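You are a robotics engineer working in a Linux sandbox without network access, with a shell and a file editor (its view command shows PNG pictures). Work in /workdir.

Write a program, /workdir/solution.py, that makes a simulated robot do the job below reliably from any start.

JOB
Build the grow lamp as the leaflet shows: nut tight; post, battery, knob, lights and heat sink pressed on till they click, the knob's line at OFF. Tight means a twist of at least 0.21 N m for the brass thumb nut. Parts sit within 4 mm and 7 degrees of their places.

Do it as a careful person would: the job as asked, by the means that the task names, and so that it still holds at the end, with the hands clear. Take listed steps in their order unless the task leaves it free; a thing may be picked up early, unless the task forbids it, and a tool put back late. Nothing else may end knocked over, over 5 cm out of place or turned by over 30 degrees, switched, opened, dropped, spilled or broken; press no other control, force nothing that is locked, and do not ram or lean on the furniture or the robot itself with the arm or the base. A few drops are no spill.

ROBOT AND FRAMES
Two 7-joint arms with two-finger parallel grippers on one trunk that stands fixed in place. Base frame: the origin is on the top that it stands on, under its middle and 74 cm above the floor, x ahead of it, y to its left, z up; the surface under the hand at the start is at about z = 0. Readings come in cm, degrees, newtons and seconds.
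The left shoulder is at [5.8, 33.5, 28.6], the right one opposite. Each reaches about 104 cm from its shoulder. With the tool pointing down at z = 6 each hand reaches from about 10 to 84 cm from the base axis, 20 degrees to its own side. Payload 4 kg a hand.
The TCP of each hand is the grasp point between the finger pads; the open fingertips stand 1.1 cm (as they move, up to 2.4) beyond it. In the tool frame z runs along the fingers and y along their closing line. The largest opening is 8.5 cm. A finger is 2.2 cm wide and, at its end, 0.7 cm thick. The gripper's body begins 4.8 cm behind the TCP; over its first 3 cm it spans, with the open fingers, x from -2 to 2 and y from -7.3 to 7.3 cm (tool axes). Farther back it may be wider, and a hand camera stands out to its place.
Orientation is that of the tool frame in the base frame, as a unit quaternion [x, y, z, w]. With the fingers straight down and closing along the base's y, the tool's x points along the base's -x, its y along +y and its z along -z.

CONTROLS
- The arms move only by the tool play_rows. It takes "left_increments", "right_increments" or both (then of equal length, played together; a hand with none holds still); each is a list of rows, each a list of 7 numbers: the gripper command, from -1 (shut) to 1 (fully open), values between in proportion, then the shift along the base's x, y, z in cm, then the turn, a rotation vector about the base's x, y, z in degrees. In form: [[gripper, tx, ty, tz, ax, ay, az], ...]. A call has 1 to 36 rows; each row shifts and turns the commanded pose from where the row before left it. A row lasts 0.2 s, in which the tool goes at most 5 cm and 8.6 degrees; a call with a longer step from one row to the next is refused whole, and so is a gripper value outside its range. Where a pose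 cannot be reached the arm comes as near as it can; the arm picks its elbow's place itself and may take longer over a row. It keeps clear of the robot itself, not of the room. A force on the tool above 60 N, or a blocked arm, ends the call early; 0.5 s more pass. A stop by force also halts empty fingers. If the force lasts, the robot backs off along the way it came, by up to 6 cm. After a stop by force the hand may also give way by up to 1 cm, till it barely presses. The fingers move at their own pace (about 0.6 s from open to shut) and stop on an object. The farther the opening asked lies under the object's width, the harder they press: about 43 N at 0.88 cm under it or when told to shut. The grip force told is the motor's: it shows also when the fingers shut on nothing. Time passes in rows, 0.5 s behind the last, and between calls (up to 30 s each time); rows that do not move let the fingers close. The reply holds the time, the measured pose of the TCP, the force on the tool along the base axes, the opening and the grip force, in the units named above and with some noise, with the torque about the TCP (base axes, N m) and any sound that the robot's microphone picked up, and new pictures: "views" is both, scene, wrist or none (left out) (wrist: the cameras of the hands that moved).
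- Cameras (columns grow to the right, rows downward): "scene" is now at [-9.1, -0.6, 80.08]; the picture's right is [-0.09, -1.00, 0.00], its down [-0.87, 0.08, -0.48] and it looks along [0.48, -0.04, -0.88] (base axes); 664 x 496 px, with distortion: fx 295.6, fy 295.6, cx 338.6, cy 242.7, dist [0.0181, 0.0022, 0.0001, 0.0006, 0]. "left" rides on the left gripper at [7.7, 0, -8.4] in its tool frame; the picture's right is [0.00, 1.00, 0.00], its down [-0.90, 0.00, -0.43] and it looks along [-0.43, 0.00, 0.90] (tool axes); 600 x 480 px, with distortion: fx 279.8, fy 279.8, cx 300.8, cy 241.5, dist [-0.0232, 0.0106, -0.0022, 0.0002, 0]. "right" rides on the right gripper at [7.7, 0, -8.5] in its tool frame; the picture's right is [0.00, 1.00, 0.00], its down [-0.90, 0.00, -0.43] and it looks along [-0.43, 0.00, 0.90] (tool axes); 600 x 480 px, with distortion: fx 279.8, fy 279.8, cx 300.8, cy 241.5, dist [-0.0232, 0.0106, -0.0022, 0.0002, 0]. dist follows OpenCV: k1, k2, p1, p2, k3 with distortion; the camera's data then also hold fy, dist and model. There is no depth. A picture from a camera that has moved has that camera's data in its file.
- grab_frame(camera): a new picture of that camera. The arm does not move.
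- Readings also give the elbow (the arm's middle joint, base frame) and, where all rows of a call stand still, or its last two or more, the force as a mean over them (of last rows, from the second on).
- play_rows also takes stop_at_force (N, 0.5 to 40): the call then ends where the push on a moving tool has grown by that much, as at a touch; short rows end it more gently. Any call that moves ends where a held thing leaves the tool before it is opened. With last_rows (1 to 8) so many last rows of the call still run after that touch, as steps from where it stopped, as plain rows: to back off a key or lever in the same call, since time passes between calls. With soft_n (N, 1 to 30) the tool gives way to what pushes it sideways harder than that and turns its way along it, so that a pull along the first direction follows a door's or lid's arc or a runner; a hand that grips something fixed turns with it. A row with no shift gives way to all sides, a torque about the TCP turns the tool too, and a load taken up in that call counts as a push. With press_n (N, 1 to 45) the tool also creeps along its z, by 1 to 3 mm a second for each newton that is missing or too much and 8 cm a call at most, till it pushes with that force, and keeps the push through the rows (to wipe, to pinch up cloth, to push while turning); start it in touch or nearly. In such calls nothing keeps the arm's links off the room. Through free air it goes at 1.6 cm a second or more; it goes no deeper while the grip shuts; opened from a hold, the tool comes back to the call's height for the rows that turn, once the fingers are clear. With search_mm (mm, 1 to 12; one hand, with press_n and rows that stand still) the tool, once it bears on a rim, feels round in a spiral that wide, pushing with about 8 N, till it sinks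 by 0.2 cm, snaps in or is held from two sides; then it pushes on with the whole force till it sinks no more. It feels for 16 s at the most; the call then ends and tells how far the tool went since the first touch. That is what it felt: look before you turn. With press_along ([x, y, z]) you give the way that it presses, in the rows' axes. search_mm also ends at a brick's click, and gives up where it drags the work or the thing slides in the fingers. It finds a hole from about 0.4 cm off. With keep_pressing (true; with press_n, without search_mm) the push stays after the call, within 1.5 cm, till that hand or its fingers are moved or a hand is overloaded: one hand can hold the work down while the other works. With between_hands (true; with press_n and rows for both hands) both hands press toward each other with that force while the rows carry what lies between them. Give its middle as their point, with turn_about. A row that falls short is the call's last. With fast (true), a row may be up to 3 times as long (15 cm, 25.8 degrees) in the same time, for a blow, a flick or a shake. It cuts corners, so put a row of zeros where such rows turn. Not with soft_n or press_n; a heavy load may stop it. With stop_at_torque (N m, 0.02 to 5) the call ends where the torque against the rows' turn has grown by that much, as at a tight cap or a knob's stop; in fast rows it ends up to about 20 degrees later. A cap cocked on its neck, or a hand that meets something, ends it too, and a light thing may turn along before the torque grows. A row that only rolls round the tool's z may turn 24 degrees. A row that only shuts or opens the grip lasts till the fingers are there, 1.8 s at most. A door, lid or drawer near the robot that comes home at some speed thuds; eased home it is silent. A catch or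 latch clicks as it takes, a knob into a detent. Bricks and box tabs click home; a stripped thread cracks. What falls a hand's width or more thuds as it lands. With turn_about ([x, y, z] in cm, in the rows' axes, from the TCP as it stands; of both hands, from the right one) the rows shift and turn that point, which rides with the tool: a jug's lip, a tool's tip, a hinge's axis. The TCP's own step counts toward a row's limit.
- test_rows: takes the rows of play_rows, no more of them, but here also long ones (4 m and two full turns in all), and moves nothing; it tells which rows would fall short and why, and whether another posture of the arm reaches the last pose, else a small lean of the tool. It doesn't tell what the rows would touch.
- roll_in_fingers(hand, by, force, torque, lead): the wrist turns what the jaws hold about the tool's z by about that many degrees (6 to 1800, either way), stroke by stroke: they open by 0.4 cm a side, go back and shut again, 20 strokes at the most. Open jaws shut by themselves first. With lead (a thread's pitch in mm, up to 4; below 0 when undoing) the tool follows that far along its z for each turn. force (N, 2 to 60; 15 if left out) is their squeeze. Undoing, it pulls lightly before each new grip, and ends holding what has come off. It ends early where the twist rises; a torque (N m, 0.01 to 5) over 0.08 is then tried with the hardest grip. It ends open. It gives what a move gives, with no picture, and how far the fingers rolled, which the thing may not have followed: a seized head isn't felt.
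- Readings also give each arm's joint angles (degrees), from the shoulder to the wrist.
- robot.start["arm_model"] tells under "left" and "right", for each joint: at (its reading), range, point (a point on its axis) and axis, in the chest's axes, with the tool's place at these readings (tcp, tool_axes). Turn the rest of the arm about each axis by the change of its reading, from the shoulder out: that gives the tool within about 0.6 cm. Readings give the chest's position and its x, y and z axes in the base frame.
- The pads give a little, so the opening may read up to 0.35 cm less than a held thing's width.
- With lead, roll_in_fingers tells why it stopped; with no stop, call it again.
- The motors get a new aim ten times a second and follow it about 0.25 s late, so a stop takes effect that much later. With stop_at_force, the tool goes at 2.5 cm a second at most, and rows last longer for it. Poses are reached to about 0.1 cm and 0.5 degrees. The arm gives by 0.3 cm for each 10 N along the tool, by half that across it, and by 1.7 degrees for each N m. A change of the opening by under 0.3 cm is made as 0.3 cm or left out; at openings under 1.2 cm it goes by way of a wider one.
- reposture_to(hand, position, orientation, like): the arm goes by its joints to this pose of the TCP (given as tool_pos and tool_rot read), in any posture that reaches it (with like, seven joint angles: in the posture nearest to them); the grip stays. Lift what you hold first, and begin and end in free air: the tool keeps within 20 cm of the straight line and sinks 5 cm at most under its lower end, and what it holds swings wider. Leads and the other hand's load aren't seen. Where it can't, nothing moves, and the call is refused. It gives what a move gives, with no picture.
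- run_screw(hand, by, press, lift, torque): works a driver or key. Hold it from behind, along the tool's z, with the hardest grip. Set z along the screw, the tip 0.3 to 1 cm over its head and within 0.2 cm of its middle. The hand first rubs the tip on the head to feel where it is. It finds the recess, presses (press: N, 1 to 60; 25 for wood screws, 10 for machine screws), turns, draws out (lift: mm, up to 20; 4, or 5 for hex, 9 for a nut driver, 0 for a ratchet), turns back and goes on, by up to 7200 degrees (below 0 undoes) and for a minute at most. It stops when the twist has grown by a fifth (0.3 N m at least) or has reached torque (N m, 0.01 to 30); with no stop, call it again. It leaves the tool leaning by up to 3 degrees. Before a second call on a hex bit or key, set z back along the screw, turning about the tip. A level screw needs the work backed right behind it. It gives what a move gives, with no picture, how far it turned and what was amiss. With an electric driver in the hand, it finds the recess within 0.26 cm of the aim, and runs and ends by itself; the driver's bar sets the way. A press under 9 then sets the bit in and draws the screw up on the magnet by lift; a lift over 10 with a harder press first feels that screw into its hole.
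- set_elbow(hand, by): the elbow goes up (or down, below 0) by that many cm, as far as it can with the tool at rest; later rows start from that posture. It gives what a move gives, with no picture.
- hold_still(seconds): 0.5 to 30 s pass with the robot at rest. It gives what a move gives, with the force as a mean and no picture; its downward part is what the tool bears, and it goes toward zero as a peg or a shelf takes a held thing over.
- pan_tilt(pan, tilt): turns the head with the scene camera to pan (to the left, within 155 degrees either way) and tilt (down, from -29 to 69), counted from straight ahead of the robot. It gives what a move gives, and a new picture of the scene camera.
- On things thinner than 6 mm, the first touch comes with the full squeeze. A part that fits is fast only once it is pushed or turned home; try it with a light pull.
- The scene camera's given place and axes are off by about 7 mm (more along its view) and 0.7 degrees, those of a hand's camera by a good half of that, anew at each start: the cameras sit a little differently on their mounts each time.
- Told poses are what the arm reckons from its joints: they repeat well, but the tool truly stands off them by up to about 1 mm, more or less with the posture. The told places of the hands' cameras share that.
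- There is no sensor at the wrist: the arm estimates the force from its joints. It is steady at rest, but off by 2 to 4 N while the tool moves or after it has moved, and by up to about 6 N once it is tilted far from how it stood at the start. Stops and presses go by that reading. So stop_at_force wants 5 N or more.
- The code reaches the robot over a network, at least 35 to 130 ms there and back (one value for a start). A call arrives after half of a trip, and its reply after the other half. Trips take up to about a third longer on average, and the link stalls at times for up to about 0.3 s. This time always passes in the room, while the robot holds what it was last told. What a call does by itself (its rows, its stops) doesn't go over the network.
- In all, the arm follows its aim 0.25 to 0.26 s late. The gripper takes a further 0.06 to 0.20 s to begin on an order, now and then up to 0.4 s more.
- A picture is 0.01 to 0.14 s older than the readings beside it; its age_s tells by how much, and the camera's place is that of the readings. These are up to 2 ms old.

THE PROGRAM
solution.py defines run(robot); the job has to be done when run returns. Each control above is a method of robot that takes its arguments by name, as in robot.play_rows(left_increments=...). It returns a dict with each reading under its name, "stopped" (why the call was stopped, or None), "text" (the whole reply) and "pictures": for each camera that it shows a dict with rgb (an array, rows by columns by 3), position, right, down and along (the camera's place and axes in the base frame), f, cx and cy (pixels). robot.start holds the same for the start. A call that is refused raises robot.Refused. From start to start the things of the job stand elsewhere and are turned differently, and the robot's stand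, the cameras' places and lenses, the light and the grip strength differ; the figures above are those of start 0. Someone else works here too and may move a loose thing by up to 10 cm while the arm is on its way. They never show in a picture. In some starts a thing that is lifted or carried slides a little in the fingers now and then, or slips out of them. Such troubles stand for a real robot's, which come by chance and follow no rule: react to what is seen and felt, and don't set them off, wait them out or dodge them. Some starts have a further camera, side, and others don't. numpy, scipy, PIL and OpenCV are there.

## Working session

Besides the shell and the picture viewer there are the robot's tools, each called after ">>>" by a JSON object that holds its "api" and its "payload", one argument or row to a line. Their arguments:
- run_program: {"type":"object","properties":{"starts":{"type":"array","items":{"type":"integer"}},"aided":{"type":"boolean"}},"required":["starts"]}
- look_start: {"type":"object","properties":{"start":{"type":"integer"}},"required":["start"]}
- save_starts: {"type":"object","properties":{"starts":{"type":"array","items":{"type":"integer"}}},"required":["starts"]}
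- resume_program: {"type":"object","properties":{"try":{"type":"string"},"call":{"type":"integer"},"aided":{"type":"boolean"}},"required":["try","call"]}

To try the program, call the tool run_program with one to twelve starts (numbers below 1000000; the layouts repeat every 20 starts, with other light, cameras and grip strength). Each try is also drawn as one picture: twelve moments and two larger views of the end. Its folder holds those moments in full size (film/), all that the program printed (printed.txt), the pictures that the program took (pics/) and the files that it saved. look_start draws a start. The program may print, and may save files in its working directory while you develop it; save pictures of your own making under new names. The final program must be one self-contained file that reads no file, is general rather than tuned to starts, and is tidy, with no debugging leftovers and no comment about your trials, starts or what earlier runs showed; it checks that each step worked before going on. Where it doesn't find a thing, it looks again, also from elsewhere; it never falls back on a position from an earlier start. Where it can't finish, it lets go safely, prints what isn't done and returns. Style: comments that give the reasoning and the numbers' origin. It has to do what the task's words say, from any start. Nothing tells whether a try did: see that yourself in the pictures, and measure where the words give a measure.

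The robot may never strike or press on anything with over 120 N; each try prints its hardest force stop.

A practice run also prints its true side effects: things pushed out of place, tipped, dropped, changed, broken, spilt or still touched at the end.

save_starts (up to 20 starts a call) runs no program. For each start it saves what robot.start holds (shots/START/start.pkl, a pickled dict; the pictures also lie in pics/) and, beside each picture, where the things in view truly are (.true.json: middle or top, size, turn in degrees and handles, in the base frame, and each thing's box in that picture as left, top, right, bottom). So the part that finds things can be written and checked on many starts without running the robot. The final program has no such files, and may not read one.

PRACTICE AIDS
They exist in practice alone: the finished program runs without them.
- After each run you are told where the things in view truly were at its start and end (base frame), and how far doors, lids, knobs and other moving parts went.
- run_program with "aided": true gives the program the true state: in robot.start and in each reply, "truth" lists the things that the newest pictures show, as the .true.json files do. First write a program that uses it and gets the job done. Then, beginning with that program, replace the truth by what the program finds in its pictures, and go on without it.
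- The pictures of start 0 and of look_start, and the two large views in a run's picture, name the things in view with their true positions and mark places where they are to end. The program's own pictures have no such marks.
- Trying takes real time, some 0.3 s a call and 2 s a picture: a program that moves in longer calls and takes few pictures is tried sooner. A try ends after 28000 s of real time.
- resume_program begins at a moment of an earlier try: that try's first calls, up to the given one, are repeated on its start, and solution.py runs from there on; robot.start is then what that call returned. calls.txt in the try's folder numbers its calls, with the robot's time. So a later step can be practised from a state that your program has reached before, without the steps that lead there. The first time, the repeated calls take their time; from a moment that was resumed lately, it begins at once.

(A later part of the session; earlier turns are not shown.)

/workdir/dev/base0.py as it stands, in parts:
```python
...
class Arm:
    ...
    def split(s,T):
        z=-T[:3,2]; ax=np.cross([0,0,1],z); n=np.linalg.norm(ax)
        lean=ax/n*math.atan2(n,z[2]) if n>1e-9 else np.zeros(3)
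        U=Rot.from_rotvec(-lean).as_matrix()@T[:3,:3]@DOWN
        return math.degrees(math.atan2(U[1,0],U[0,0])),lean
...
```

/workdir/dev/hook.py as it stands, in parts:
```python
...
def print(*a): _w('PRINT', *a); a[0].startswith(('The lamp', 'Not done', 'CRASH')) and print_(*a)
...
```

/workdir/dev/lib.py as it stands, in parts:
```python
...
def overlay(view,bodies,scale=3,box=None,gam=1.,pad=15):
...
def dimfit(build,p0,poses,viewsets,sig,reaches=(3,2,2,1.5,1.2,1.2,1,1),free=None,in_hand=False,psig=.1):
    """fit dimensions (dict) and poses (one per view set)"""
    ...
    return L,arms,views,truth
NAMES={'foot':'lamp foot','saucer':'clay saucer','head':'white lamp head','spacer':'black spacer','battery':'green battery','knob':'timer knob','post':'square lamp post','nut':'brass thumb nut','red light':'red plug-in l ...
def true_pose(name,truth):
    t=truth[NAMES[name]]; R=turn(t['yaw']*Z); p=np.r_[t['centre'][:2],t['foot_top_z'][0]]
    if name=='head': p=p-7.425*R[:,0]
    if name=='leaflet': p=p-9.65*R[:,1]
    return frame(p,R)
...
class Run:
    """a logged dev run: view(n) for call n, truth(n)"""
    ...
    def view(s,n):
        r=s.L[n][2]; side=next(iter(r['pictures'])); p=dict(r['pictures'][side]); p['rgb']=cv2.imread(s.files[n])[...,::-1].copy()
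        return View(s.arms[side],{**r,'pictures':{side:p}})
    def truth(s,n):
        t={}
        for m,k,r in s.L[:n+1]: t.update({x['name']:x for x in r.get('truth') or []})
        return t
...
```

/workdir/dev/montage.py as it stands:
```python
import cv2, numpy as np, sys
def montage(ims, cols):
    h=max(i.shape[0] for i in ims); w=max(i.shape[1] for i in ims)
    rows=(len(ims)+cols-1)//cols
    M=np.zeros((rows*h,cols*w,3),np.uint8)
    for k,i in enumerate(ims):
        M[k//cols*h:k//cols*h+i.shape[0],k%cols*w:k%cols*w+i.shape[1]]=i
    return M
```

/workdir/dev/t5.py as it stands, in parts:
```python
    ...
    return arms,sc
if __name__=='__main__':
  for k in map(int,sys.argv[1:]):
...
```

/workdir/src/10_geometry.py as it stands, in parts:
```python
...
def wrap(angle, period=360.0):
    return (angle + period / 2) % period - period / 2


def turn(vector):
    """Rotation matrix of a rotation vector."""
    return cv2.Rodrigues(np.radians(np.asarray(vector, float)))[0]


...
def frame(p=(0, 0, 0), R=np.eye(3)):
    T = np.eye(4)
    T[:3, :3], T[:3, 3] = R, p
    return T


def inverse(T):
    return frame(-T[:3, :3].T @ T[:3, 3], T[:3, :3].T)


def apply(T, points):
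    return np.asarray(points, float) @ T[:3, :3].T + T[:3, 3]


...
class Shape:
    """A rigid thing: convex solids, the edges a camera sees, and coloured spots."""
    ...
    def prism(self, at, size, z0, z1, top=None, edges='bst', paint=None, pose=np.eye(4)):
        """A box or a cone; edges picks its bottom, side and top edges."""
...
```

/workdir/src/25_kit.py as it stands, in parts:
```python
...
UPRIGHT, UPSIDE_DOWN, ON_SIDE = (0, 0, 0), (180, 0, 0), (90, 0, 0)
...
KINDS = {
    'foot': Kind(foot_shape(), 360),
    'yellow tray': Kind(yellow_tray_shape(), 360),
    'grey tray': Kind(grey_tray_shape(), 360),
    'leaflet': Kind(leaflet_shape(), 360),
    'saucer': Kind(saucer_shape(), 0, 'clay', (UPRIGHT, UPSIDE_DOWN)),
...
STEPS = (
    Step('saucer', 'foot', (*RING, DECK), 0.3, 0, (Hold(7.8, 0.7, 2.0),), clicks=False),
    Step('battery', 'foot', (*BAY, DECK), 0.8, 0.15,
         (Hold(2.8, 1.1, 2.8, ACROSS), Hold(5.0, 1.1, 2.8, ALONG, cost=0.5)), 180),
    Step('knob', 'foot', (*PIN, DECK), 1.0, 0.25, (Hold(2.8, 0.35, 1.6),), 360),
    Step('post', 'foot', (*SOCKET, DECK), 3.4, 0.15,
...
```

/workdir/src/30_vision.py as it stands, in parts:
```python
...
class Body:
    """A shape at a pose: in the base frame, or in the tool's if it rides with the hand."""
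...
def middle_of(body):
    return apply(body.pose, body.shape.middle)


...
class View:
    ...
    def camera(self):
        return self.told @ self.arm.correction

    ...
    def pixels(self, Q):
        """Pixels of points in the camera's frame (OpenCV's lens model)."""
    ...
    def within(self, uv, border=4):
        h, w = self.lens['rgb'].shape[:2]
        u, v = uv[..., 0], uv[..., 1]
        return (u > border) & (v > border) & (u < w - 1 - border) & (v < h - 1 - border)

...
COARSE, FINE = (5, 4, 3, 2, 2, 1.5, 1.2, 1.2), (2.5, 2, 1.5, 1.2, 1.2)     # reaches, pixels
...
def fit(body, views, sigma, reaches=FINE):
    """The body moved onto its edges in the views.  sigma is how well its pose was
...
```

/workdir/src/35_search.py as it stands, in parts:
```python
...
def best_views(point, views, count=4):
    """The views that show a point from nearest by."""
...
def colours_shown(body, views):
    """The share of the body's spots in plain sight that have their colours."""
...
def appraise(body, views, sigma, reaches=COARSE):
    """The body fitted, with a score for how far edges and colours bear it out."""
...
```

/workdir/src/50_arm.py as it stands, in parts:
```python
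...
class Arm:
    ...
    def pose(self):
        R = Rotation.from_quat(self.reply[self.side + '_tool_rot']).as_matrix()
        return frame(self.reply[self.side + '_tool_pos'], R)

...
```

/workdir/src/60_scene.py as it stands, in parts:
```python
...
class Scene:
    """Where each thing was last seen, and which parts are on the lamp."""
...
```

View /workdir/view/a.png

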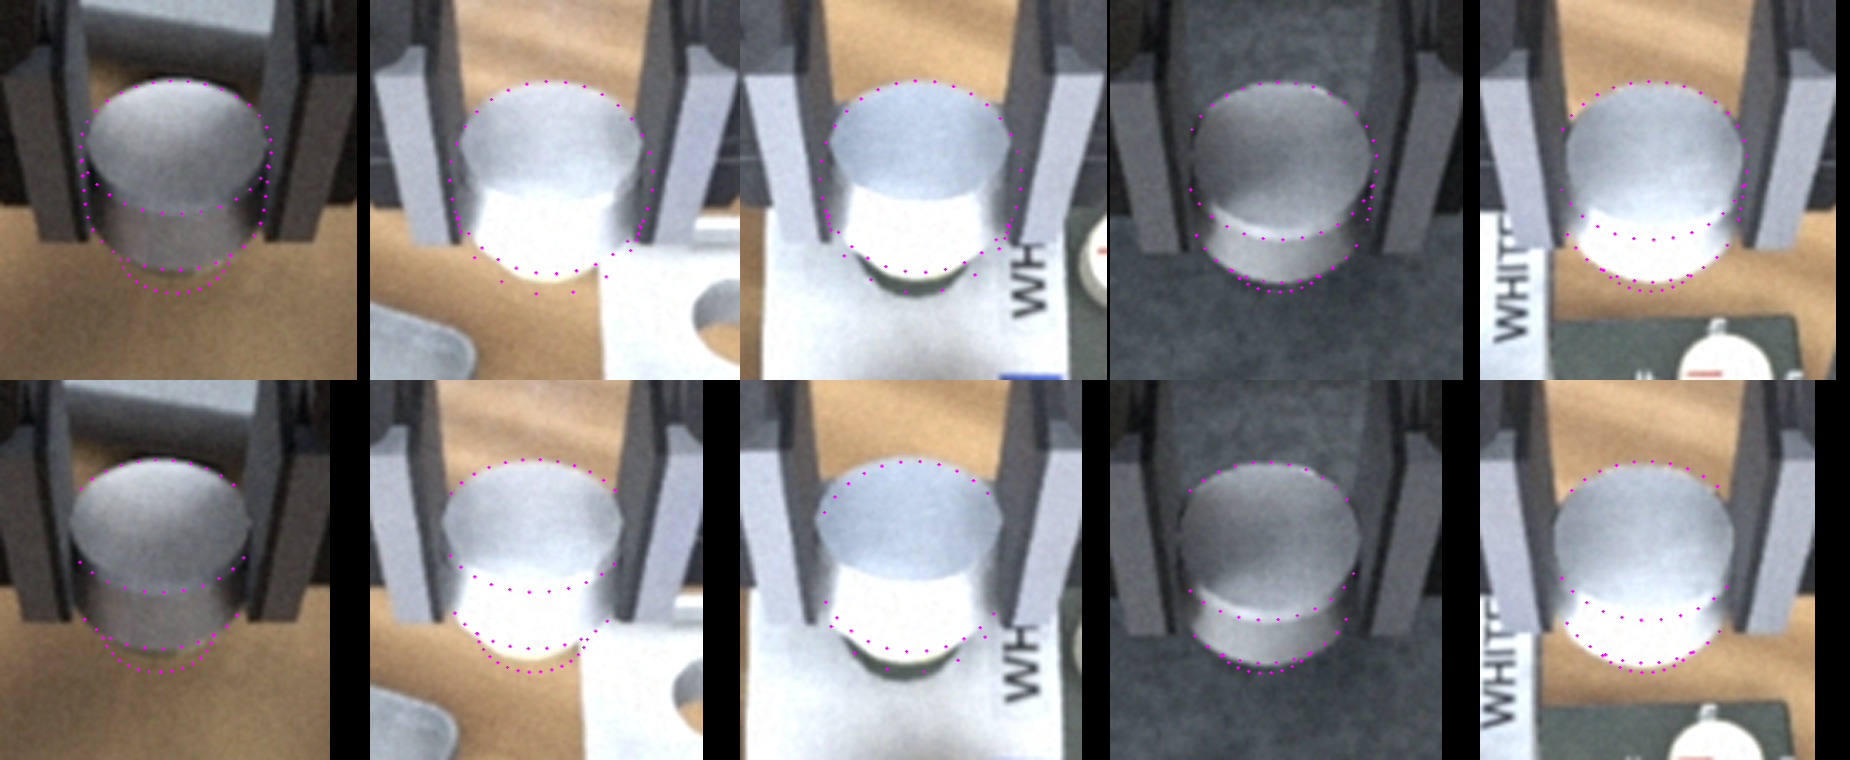

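```bash
cd /workdir && grep -n "left the tool" -A14 runs/015_start4/log.txt | sed -E "s/ +/ /g" | cut -c1-170 | grep -v "^.*play" | head -12; cat > dev/x.py <<'E'
exec(open('/workdir/dev/lib.py').read())
ims=[]
def crop(v,p,r=3.0,size=260):
    Q=apply(inverse(v.camera),p); uv=v.pixels(Q)
    if not v.within(uv,10): return None
    h=int(r*280/Q[2]); im=cv2.getRectSubPix(v.lens['rgb'][...,::-1].copy(),(2*h,2*h),tuple(map(float,uv)))
    return cv2.resize(im,(size,size),interpolation=cv2.INTER_CUBIC)[::-1,::-1]
for run,name,ns in (('015_start4','brass thumb nut',range(186,204)),('015_start15','white plug-in light',range(1,135)),('015_start4','red plug-in light',range(1,60))):
    R=Run(run); row=[]
    for n in ns:
        if n in R.files:
            v=R.view(n); t=R.truth(n).get(name)
            if t and any(x['name']==name for x in R.L[n][2]['truth']):
                c=crop(v,np.array(t['centre']))
                if c is not None: row.append((np.linalg.norm(v.camera[:3,3]-t['centre']),c))
    row=[c for _,c in sorted(row,key=lambda x:x[0])[:6]]; ims+=row+[np.zeros((260,260,3),np.uint8)]*(6-len(row))
cv2.imwrite('view/a.png',montage(ims,6))
E
python3 dev/x.py
```

```text
145-[184 445] MOVE ENDED [15.51 -2. 22.26] [15.08 19.27 9.04] [ 76.1 42.7 -6.6 86.3 5.9 50.9 -30.2]
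146-[185 446] !! SETBACK in route it slipped out of the fingers
147-[185 446] PRINT nut: it slipped out of the fingers
148-[192 462] search nut 3 [20.07 22.29 0.94] y0.4 t0.0 s0.73 | [20.08 22.28 1.05] y0.4 t180.0 s0.58 T[20.2, 22.3, 1.1] y-78 t180
149-[192 462] == PLAN nut right direct cost 0.4 slant 0 open 4.8
150-[194 470] follow nut 1 ok [20.13 22.37 0.88] y0.4 t0.0 s0.78 T[20.2, 22.3, 1.1] y-78 t180
151-[196 473] follow nut 1 ok [20.15 22.36 0.85] y0.5 t0.0 s0.71 T[20.2, 22.3, 1.1] y-78 t180
152-[196 473] follow nut 2 ok [20.12 22.36 0.81] y0.6 t0.0 s0.74 T[20.2, 22.3, 1.1] y-78 t180
153-[199 476] held [20.04 22.44 1.76] y0.5 t0.1 s0.69 tool [-0.02 -0.09 2.18] T[20.1, 22.4, 2.1] y-77 t180
154-[201 482] held [15.49 -1.89 20.19] y-6.0 t0.0 s0.66 tool [-0.02 -0.09 2.18] T[15.5, -1.9, 20.5] y-84 t180
155-[201 482] follow head 1 ok [23.24 2.72 14.48] y8.4 t0.3 s0.85 T[23.3, 2.7, 14.5] y9 t2
156-[203 485] held [15.86 1.67 19.22] y-6.0 t0.2 s0.65 tool [-0.02 -0.08 2.18] T[15.9, 1.6, 19.5] y-83 t180
```

View /workdir/view/a.png

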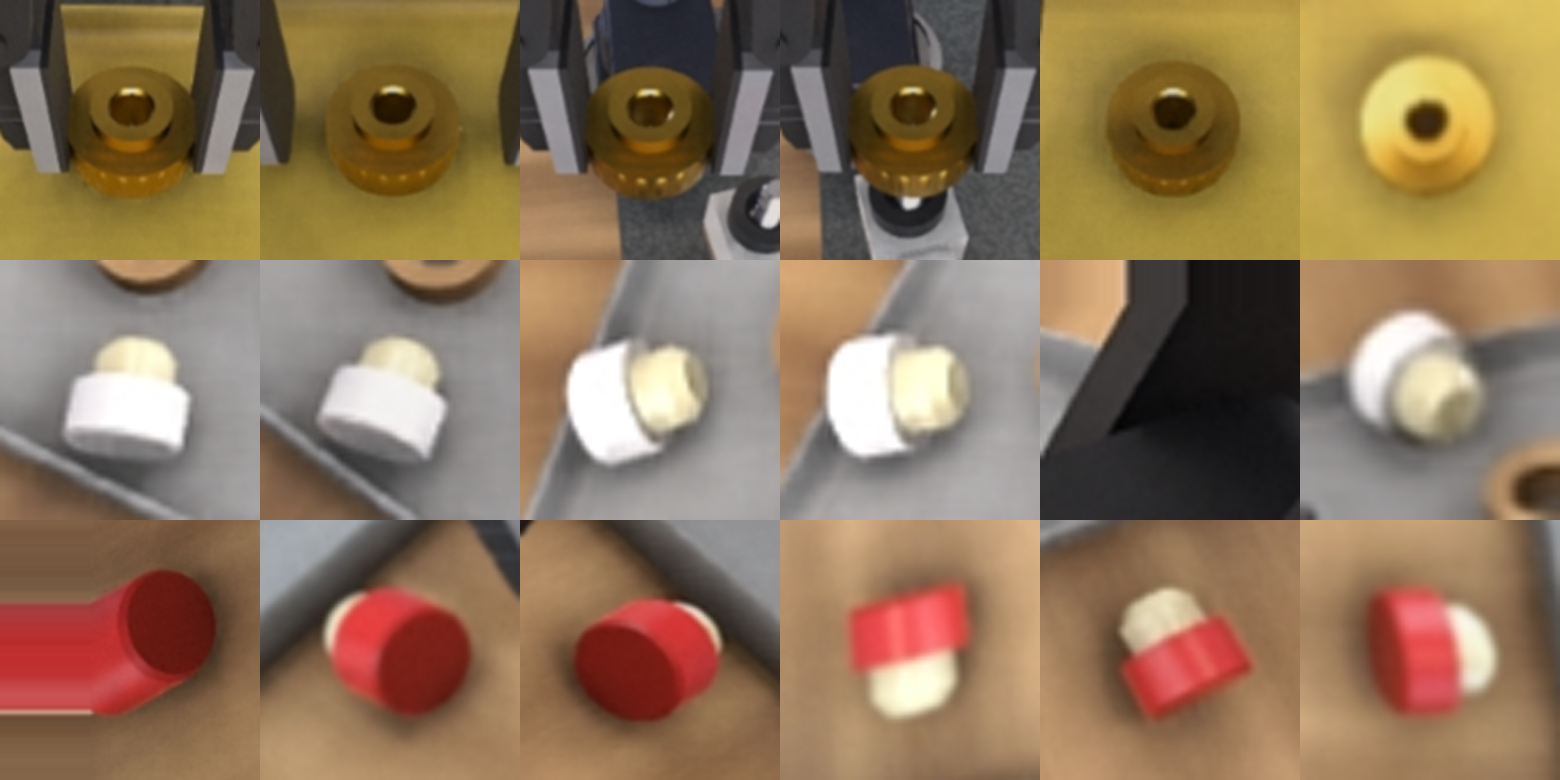

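```bash
cd /workdir && cat > dev/x.py <<'E'
exec(open('/workdir/dev/lib.py').read())
def build(rc=1.3,z0=1.07,z1=2.2,rs=0.87,zc=0.3,rb=0.6):
    s=Shape().prism(O,rc,z0,z1); s.prism(O,rs,zc,z0,edges='s'); return s.prism(O,rb,0,zc,rs,edges='bs')
poses=[];sets=[]
for run,name,kind,ns in (('015_start15','white plug-in light','white light',range(1,135)),('015_start4','red plug-in light','red light',range(1,60))):
    R=Run(run); t=R.truth(60)[name]; c=np.array(t['centre'])
    vs=best_views(c,[R.view(n) for n in ns if n in R.files],5)
    best=None
    for yaw in range(0,360,20):
        Rm=turn(yaw*Z)@turn(ON_SIDE); b=fit(Body(build(),frame(c-Rm@[0,0,1.1],Rm)),vs,[.3,.3,.1,1,1,10],COARSE)
        if best is None or b.score>best.score: best=b
    print(best.score,middle_of(best),c,best.pose[:3,2]); poses.append(best.pose); sets.append(vs)
    old=appraise(Body(KINDS[kind].shape,best.pose),vs,[.3,.3,.1,1,1,10]); print('old model',old.score,colours_shown(old,vs))
p,bs=dimfit(build,dict(rc=1.3,z0=1.07,z1=2.2,rs=0.87,zc=0.3,rb=0.6),poses,sets,[.3,.3,.2,2,2,10],free=['rc','z0','rs','zc','rb'])
ims=[overlay(v,[b],280,pad=8) for b,vs in zip(bs,sets) for v in vs]
cv2.imwrite('view/a.png',montage(ims,5))
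R=Run('015_start4'); c=np.array(R.truth(196)['brass thumb nut']['centre']); sh=KINDS['nut'].shape
for ns in ([194],[196],[194,196],[n for n in R.files if 186<n<193]):
    vs=[R.view(n) for n in ns]
    print(ns,[ (round(b.score,2),middle_of(b)) for b in [appraise(Body(sh,frame(c-turn(r)@sh.middle,turn(r))),vs,[.3,.3,.03,.15,.15,3]) for r in (UPRIGHT,UPSIDE_DOWN)]])
for run in ('015_start4','015_start3','015_start6','015_start9','015_start8'):
    R=Run(run); rs=[r for r in R.R if r['name']=='nut' and r['kind']=='follow' and r['truth']][:2]
    for r in rs:
        vs=[R.view(r['n'])]; c=np.array(r['truth']['centre'])
        print(run,r['n'],r['truth']['tilt'],[round(appraise(Body(sh,frame(c-turn(q)@sh.middle,turn(q))),vs,[.3,.3,.03,.15,.15,3]).score,2) for q in (UPRIGHT,UPSIDE_DOWN)])
E
python3 dev/x.py
```

```text
0.8583584227811158 [ 28.25 -51.77   1.64] [ 28.2 -51.7   1.7] [ 0.35 -0.94 -0.  ]
old model 0.77415766852613 0.97702414
0.810569650440425 [ 23.73 -15.4    1.31] [ 23.8 -15.3   1.3] [-0.07  1.   -0.03]
old model 0.6730083507063412 0.83262086
rc=1.279(8) z0=1.019(14) rs=0.886(23) zc=0.319(57) rb=0.548(37)
  pose [ 27.89 -50.73   1.66] [89.6  15.51 15.48] score 0.87
  pose [ 23.79 -16.49   1.38] [   4.49 -129.02 -122.61] score 0.83
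[194] [(np.float64(0.75), array([20.22, 22.37,  1.08])), (np.float64(0.72), array([20.06, 22.38,  1.12]))]
[196] [(np.float64(0.65), array([20.27, 22.36,  1.05])), (np.float64(0.67), array([20.09, 22.37,  1.14]))]
[194, 196] [(np.float64(0.68), array([20.24, 22.37,  1.03])), (np.float64(0.71), array([20.09, 22.37,  1.14]))]
[188, 190, 192] [(np.float64(0.75), array([20.07, 22.3 ,  1.08])), (np.float64(0.67), array([20.08, 22.29,  1.09]))]
015_start4 178 0 [np.float64(0.85), np.float64(0.47)]
015_start4 180 0 [np.float64(0.89), np.float64(0.4)]
015_start3 220 0 [np.float64(0.89), np.float64(0.55)]
015_start3 222 0 [np.float64(0.83), np.float64(0.39)]
015_start6 173 0 [np.float64(0.77), np.float64(0.45)]
015_start6 175 0 [np.float64(0.9), np.float64(0.4)]
015_start9 160 0 [np.float64(0.89), np.float64(0.53)]
015_start9 162 0 [np.float64(0.9), np.float64(0.43)]
015_start8 214 0 [np.float64(0.93), np.float64(0.56)]
015_start8 216 0 [np.float64(0.9), np.float64(0.44)]
```

View /workdir/view/a.png

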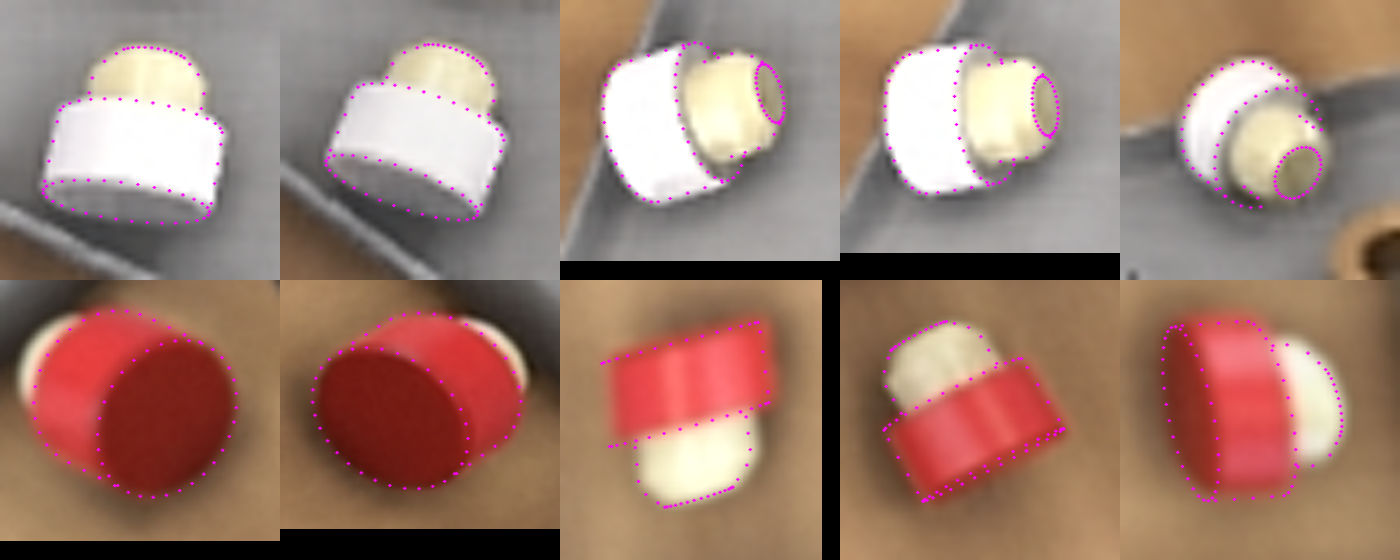

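```bash
cd /workdir && grep -h " roll " runs/015_start{3,6,4}/log.txt | sed -E "s/ +/ /g" | cut -c1-330 | head -12; cat > dev/final.py <<'E'
"""true end poses of the parts relative to their places (aided logs)"""
from lib import *
def report(tr):
    f=true_pose('foot',tr); sc=Scene(); sc.things['foot']=Body(KINDS['foot'].shape,f); out=[]; P={'foot':f}
    for st in STEPS:
        P[st.part]=P[st.on]@frame(st.seat); t=tr[NAMES[st.part]]; sh=KINDS[st.part].shape
        d=(np.array(t['centre'])-apply(P[st.part],sh.middle)); yaw=wrap(t['yaw']-tr['lamp foot']['yaw'],st.period) if st.period else 0
        out.append(f"{st.part[:4]} {np.linalg.norm(d[:2]):.1f}/{d[2]:.1f}"+(f"/y{yaw:.0f}" if st.period else '')+(f"/t{t['tilt']}" if t['tilt'] else ''))
    return ' '.join(out)
if __name__=='__main__':
    for d in sorted(sum((glob.glob(f'/workdir/runs/{a}*/log.pkl') for a in sys.argv[1:]),[])):
        R=Run(d.split('/')[-2]); print(d.split('/')[-2],report(R.truth(9999)))
E
cd dev && python3 final.py 015_start3 015_start6 015_start8 015_start9 015_start11
```

```text
[233 587] roll r {'torque': 0.35} fingers rolled: 1000.0 | strokes: 6 [36.14, -9.78, 19.65] F [1.7, -1.0, -0.2] w 4.39
[234 648] roll r {'torque': 0.35} fingers rolled: 720.0 | strokes: 5 [36.1, -9.76, 19.43] F [0.0, -0.1, -1.3] w 4.39
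[235 700] roll r {'torque': 0.35} fingers rolled: 450.0 | strokes: 5 | stopped: the twist at the wrist rose to the torque asked for [36.08, -9.74, 19.26] F [1.3, 0.2, -1.4] w 4.39
[187 478] roll r {'torque': 0.35} fingers rolled: 790.0 | strokes: 5 [21.91, -5.26, 19.94] F [-1.2, 0.8, -0.7] w 4.48
[188 549] roll r {'torque': 0.35} fingers rolled: 890.0 | strokes: 6 [21.85, -5.34, 19.55] F [-0.4, -0.9, 1.6] w 4.44
[189 601] roll r {'torque': 0.35} fingers rolled: 501.0 | strokes: 5 | stopped: the twist at the wrist rose to the torque asked for [21.86, -5.28, 19.37] F [-2.0, 0.2, 1.2] w 4.4
[207 556] roll r {'torque': 0.35} fingers rolled: 840.0 | strokes: 6 [15.89, 1.45, 19.35] F [1.7, 0.0, -0.6] w 4.39
[208 619] roll r {'torque': 0.35} fingers rolled: 720.0 | strokes: 5 [15.93, 1.46, 19.66] F [-0.2, -1.0, -1.0] w 4.39
[209 675] roll r {'torque': 0.35} fingers rolled: 360.0 | strokes: 3 | stopped: the grip shut on nothing [15.95, 1.44, 20.0] F [0.8, -0.4, 1.2] w 1.73
[210 752] roll r {'torque': 0.35} fingers rolled: 900.0 | strokes: 6 [15.89, 1.41, 20.17] F [0.6, -0.2, -0.4] w 2.65
[211 754] roll r {'torque': 0.35} fingers rolled: 0.0 | strokes: 0 | stopped: the jaws are shut, and hold nothing [15.81, 1.38, 20.38] F [0.9, -0.5, 0.4] w 0.0
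[212 756] roll r {'torque': 0.27} fingers rolled: 0.0 | strokes: 0 | stopped: the jaws are shut, and hold nothing [15.81, 1.38, 20.38] F [0.9, -0.5, 0.3] w 0.0
015_start11 sauc 0.2/0.0 batt 0.1/0.0/y0 knob 0.1/0.0/y0 post 0.2/0.0/y1 head 0.1/0.0/y1 spac 0.1/0.0 nut 0.2/0.0 red  0.1/0.1 blue 0.1/0.1 whit 0.0/0.1/t1 heat 0.0/0.1/y1
015_start3 sauc 0.2/0.0 batt 0.1/0.0/y-1 knob 0.0/0.0/y1 post 0.1/0.0/y1 head 0.0/0.0/y1 spac 0.1/0.0 nut 0.1/0.0 red  0.0/0.1 blue 0.0/0.1 whit 0.1/0.2/t1 heat 0.0/0.0/y0
015_start6 sauc 0.2/0.0 batt 0.1/0.0/y-1 knob 0.1/0.0/y1 post 0.2/0.0/y0 head 0.3/0.0/y-1 spac 0.1/0.0 nut 0.2/0.0 red  0.3/0.1/t1 blue 0.3/0.1 whit 0.3/0.1/t1 heat 0.3/0.0/y-1
015_start8 sauc 0.2/0.0 batt 0.2/0.0/y0 knob 0.1/0.0/y0 post 0.1/0.0/y0 head 0.1/0.0/y-1 spac 0.0/0.0 nut 0.1/0.0 red  0.1/0.2 blue 0.2/0.1 whit 0.2/0.1 heat 0.2/0.0/y-1
015_start9 sauc 0.2/0.0 batt 0.0/0.0/y1 knob 0.0/0.0/y0 post 0.1/0.0/y1 head 0.1/0.0/y0 spac 0.1/0.0 nut 0.1/0.0 red  0.1/0.1 blue 0.1/0.1 whit 0.1/0.1 heat 0.1/0.0/y0
```

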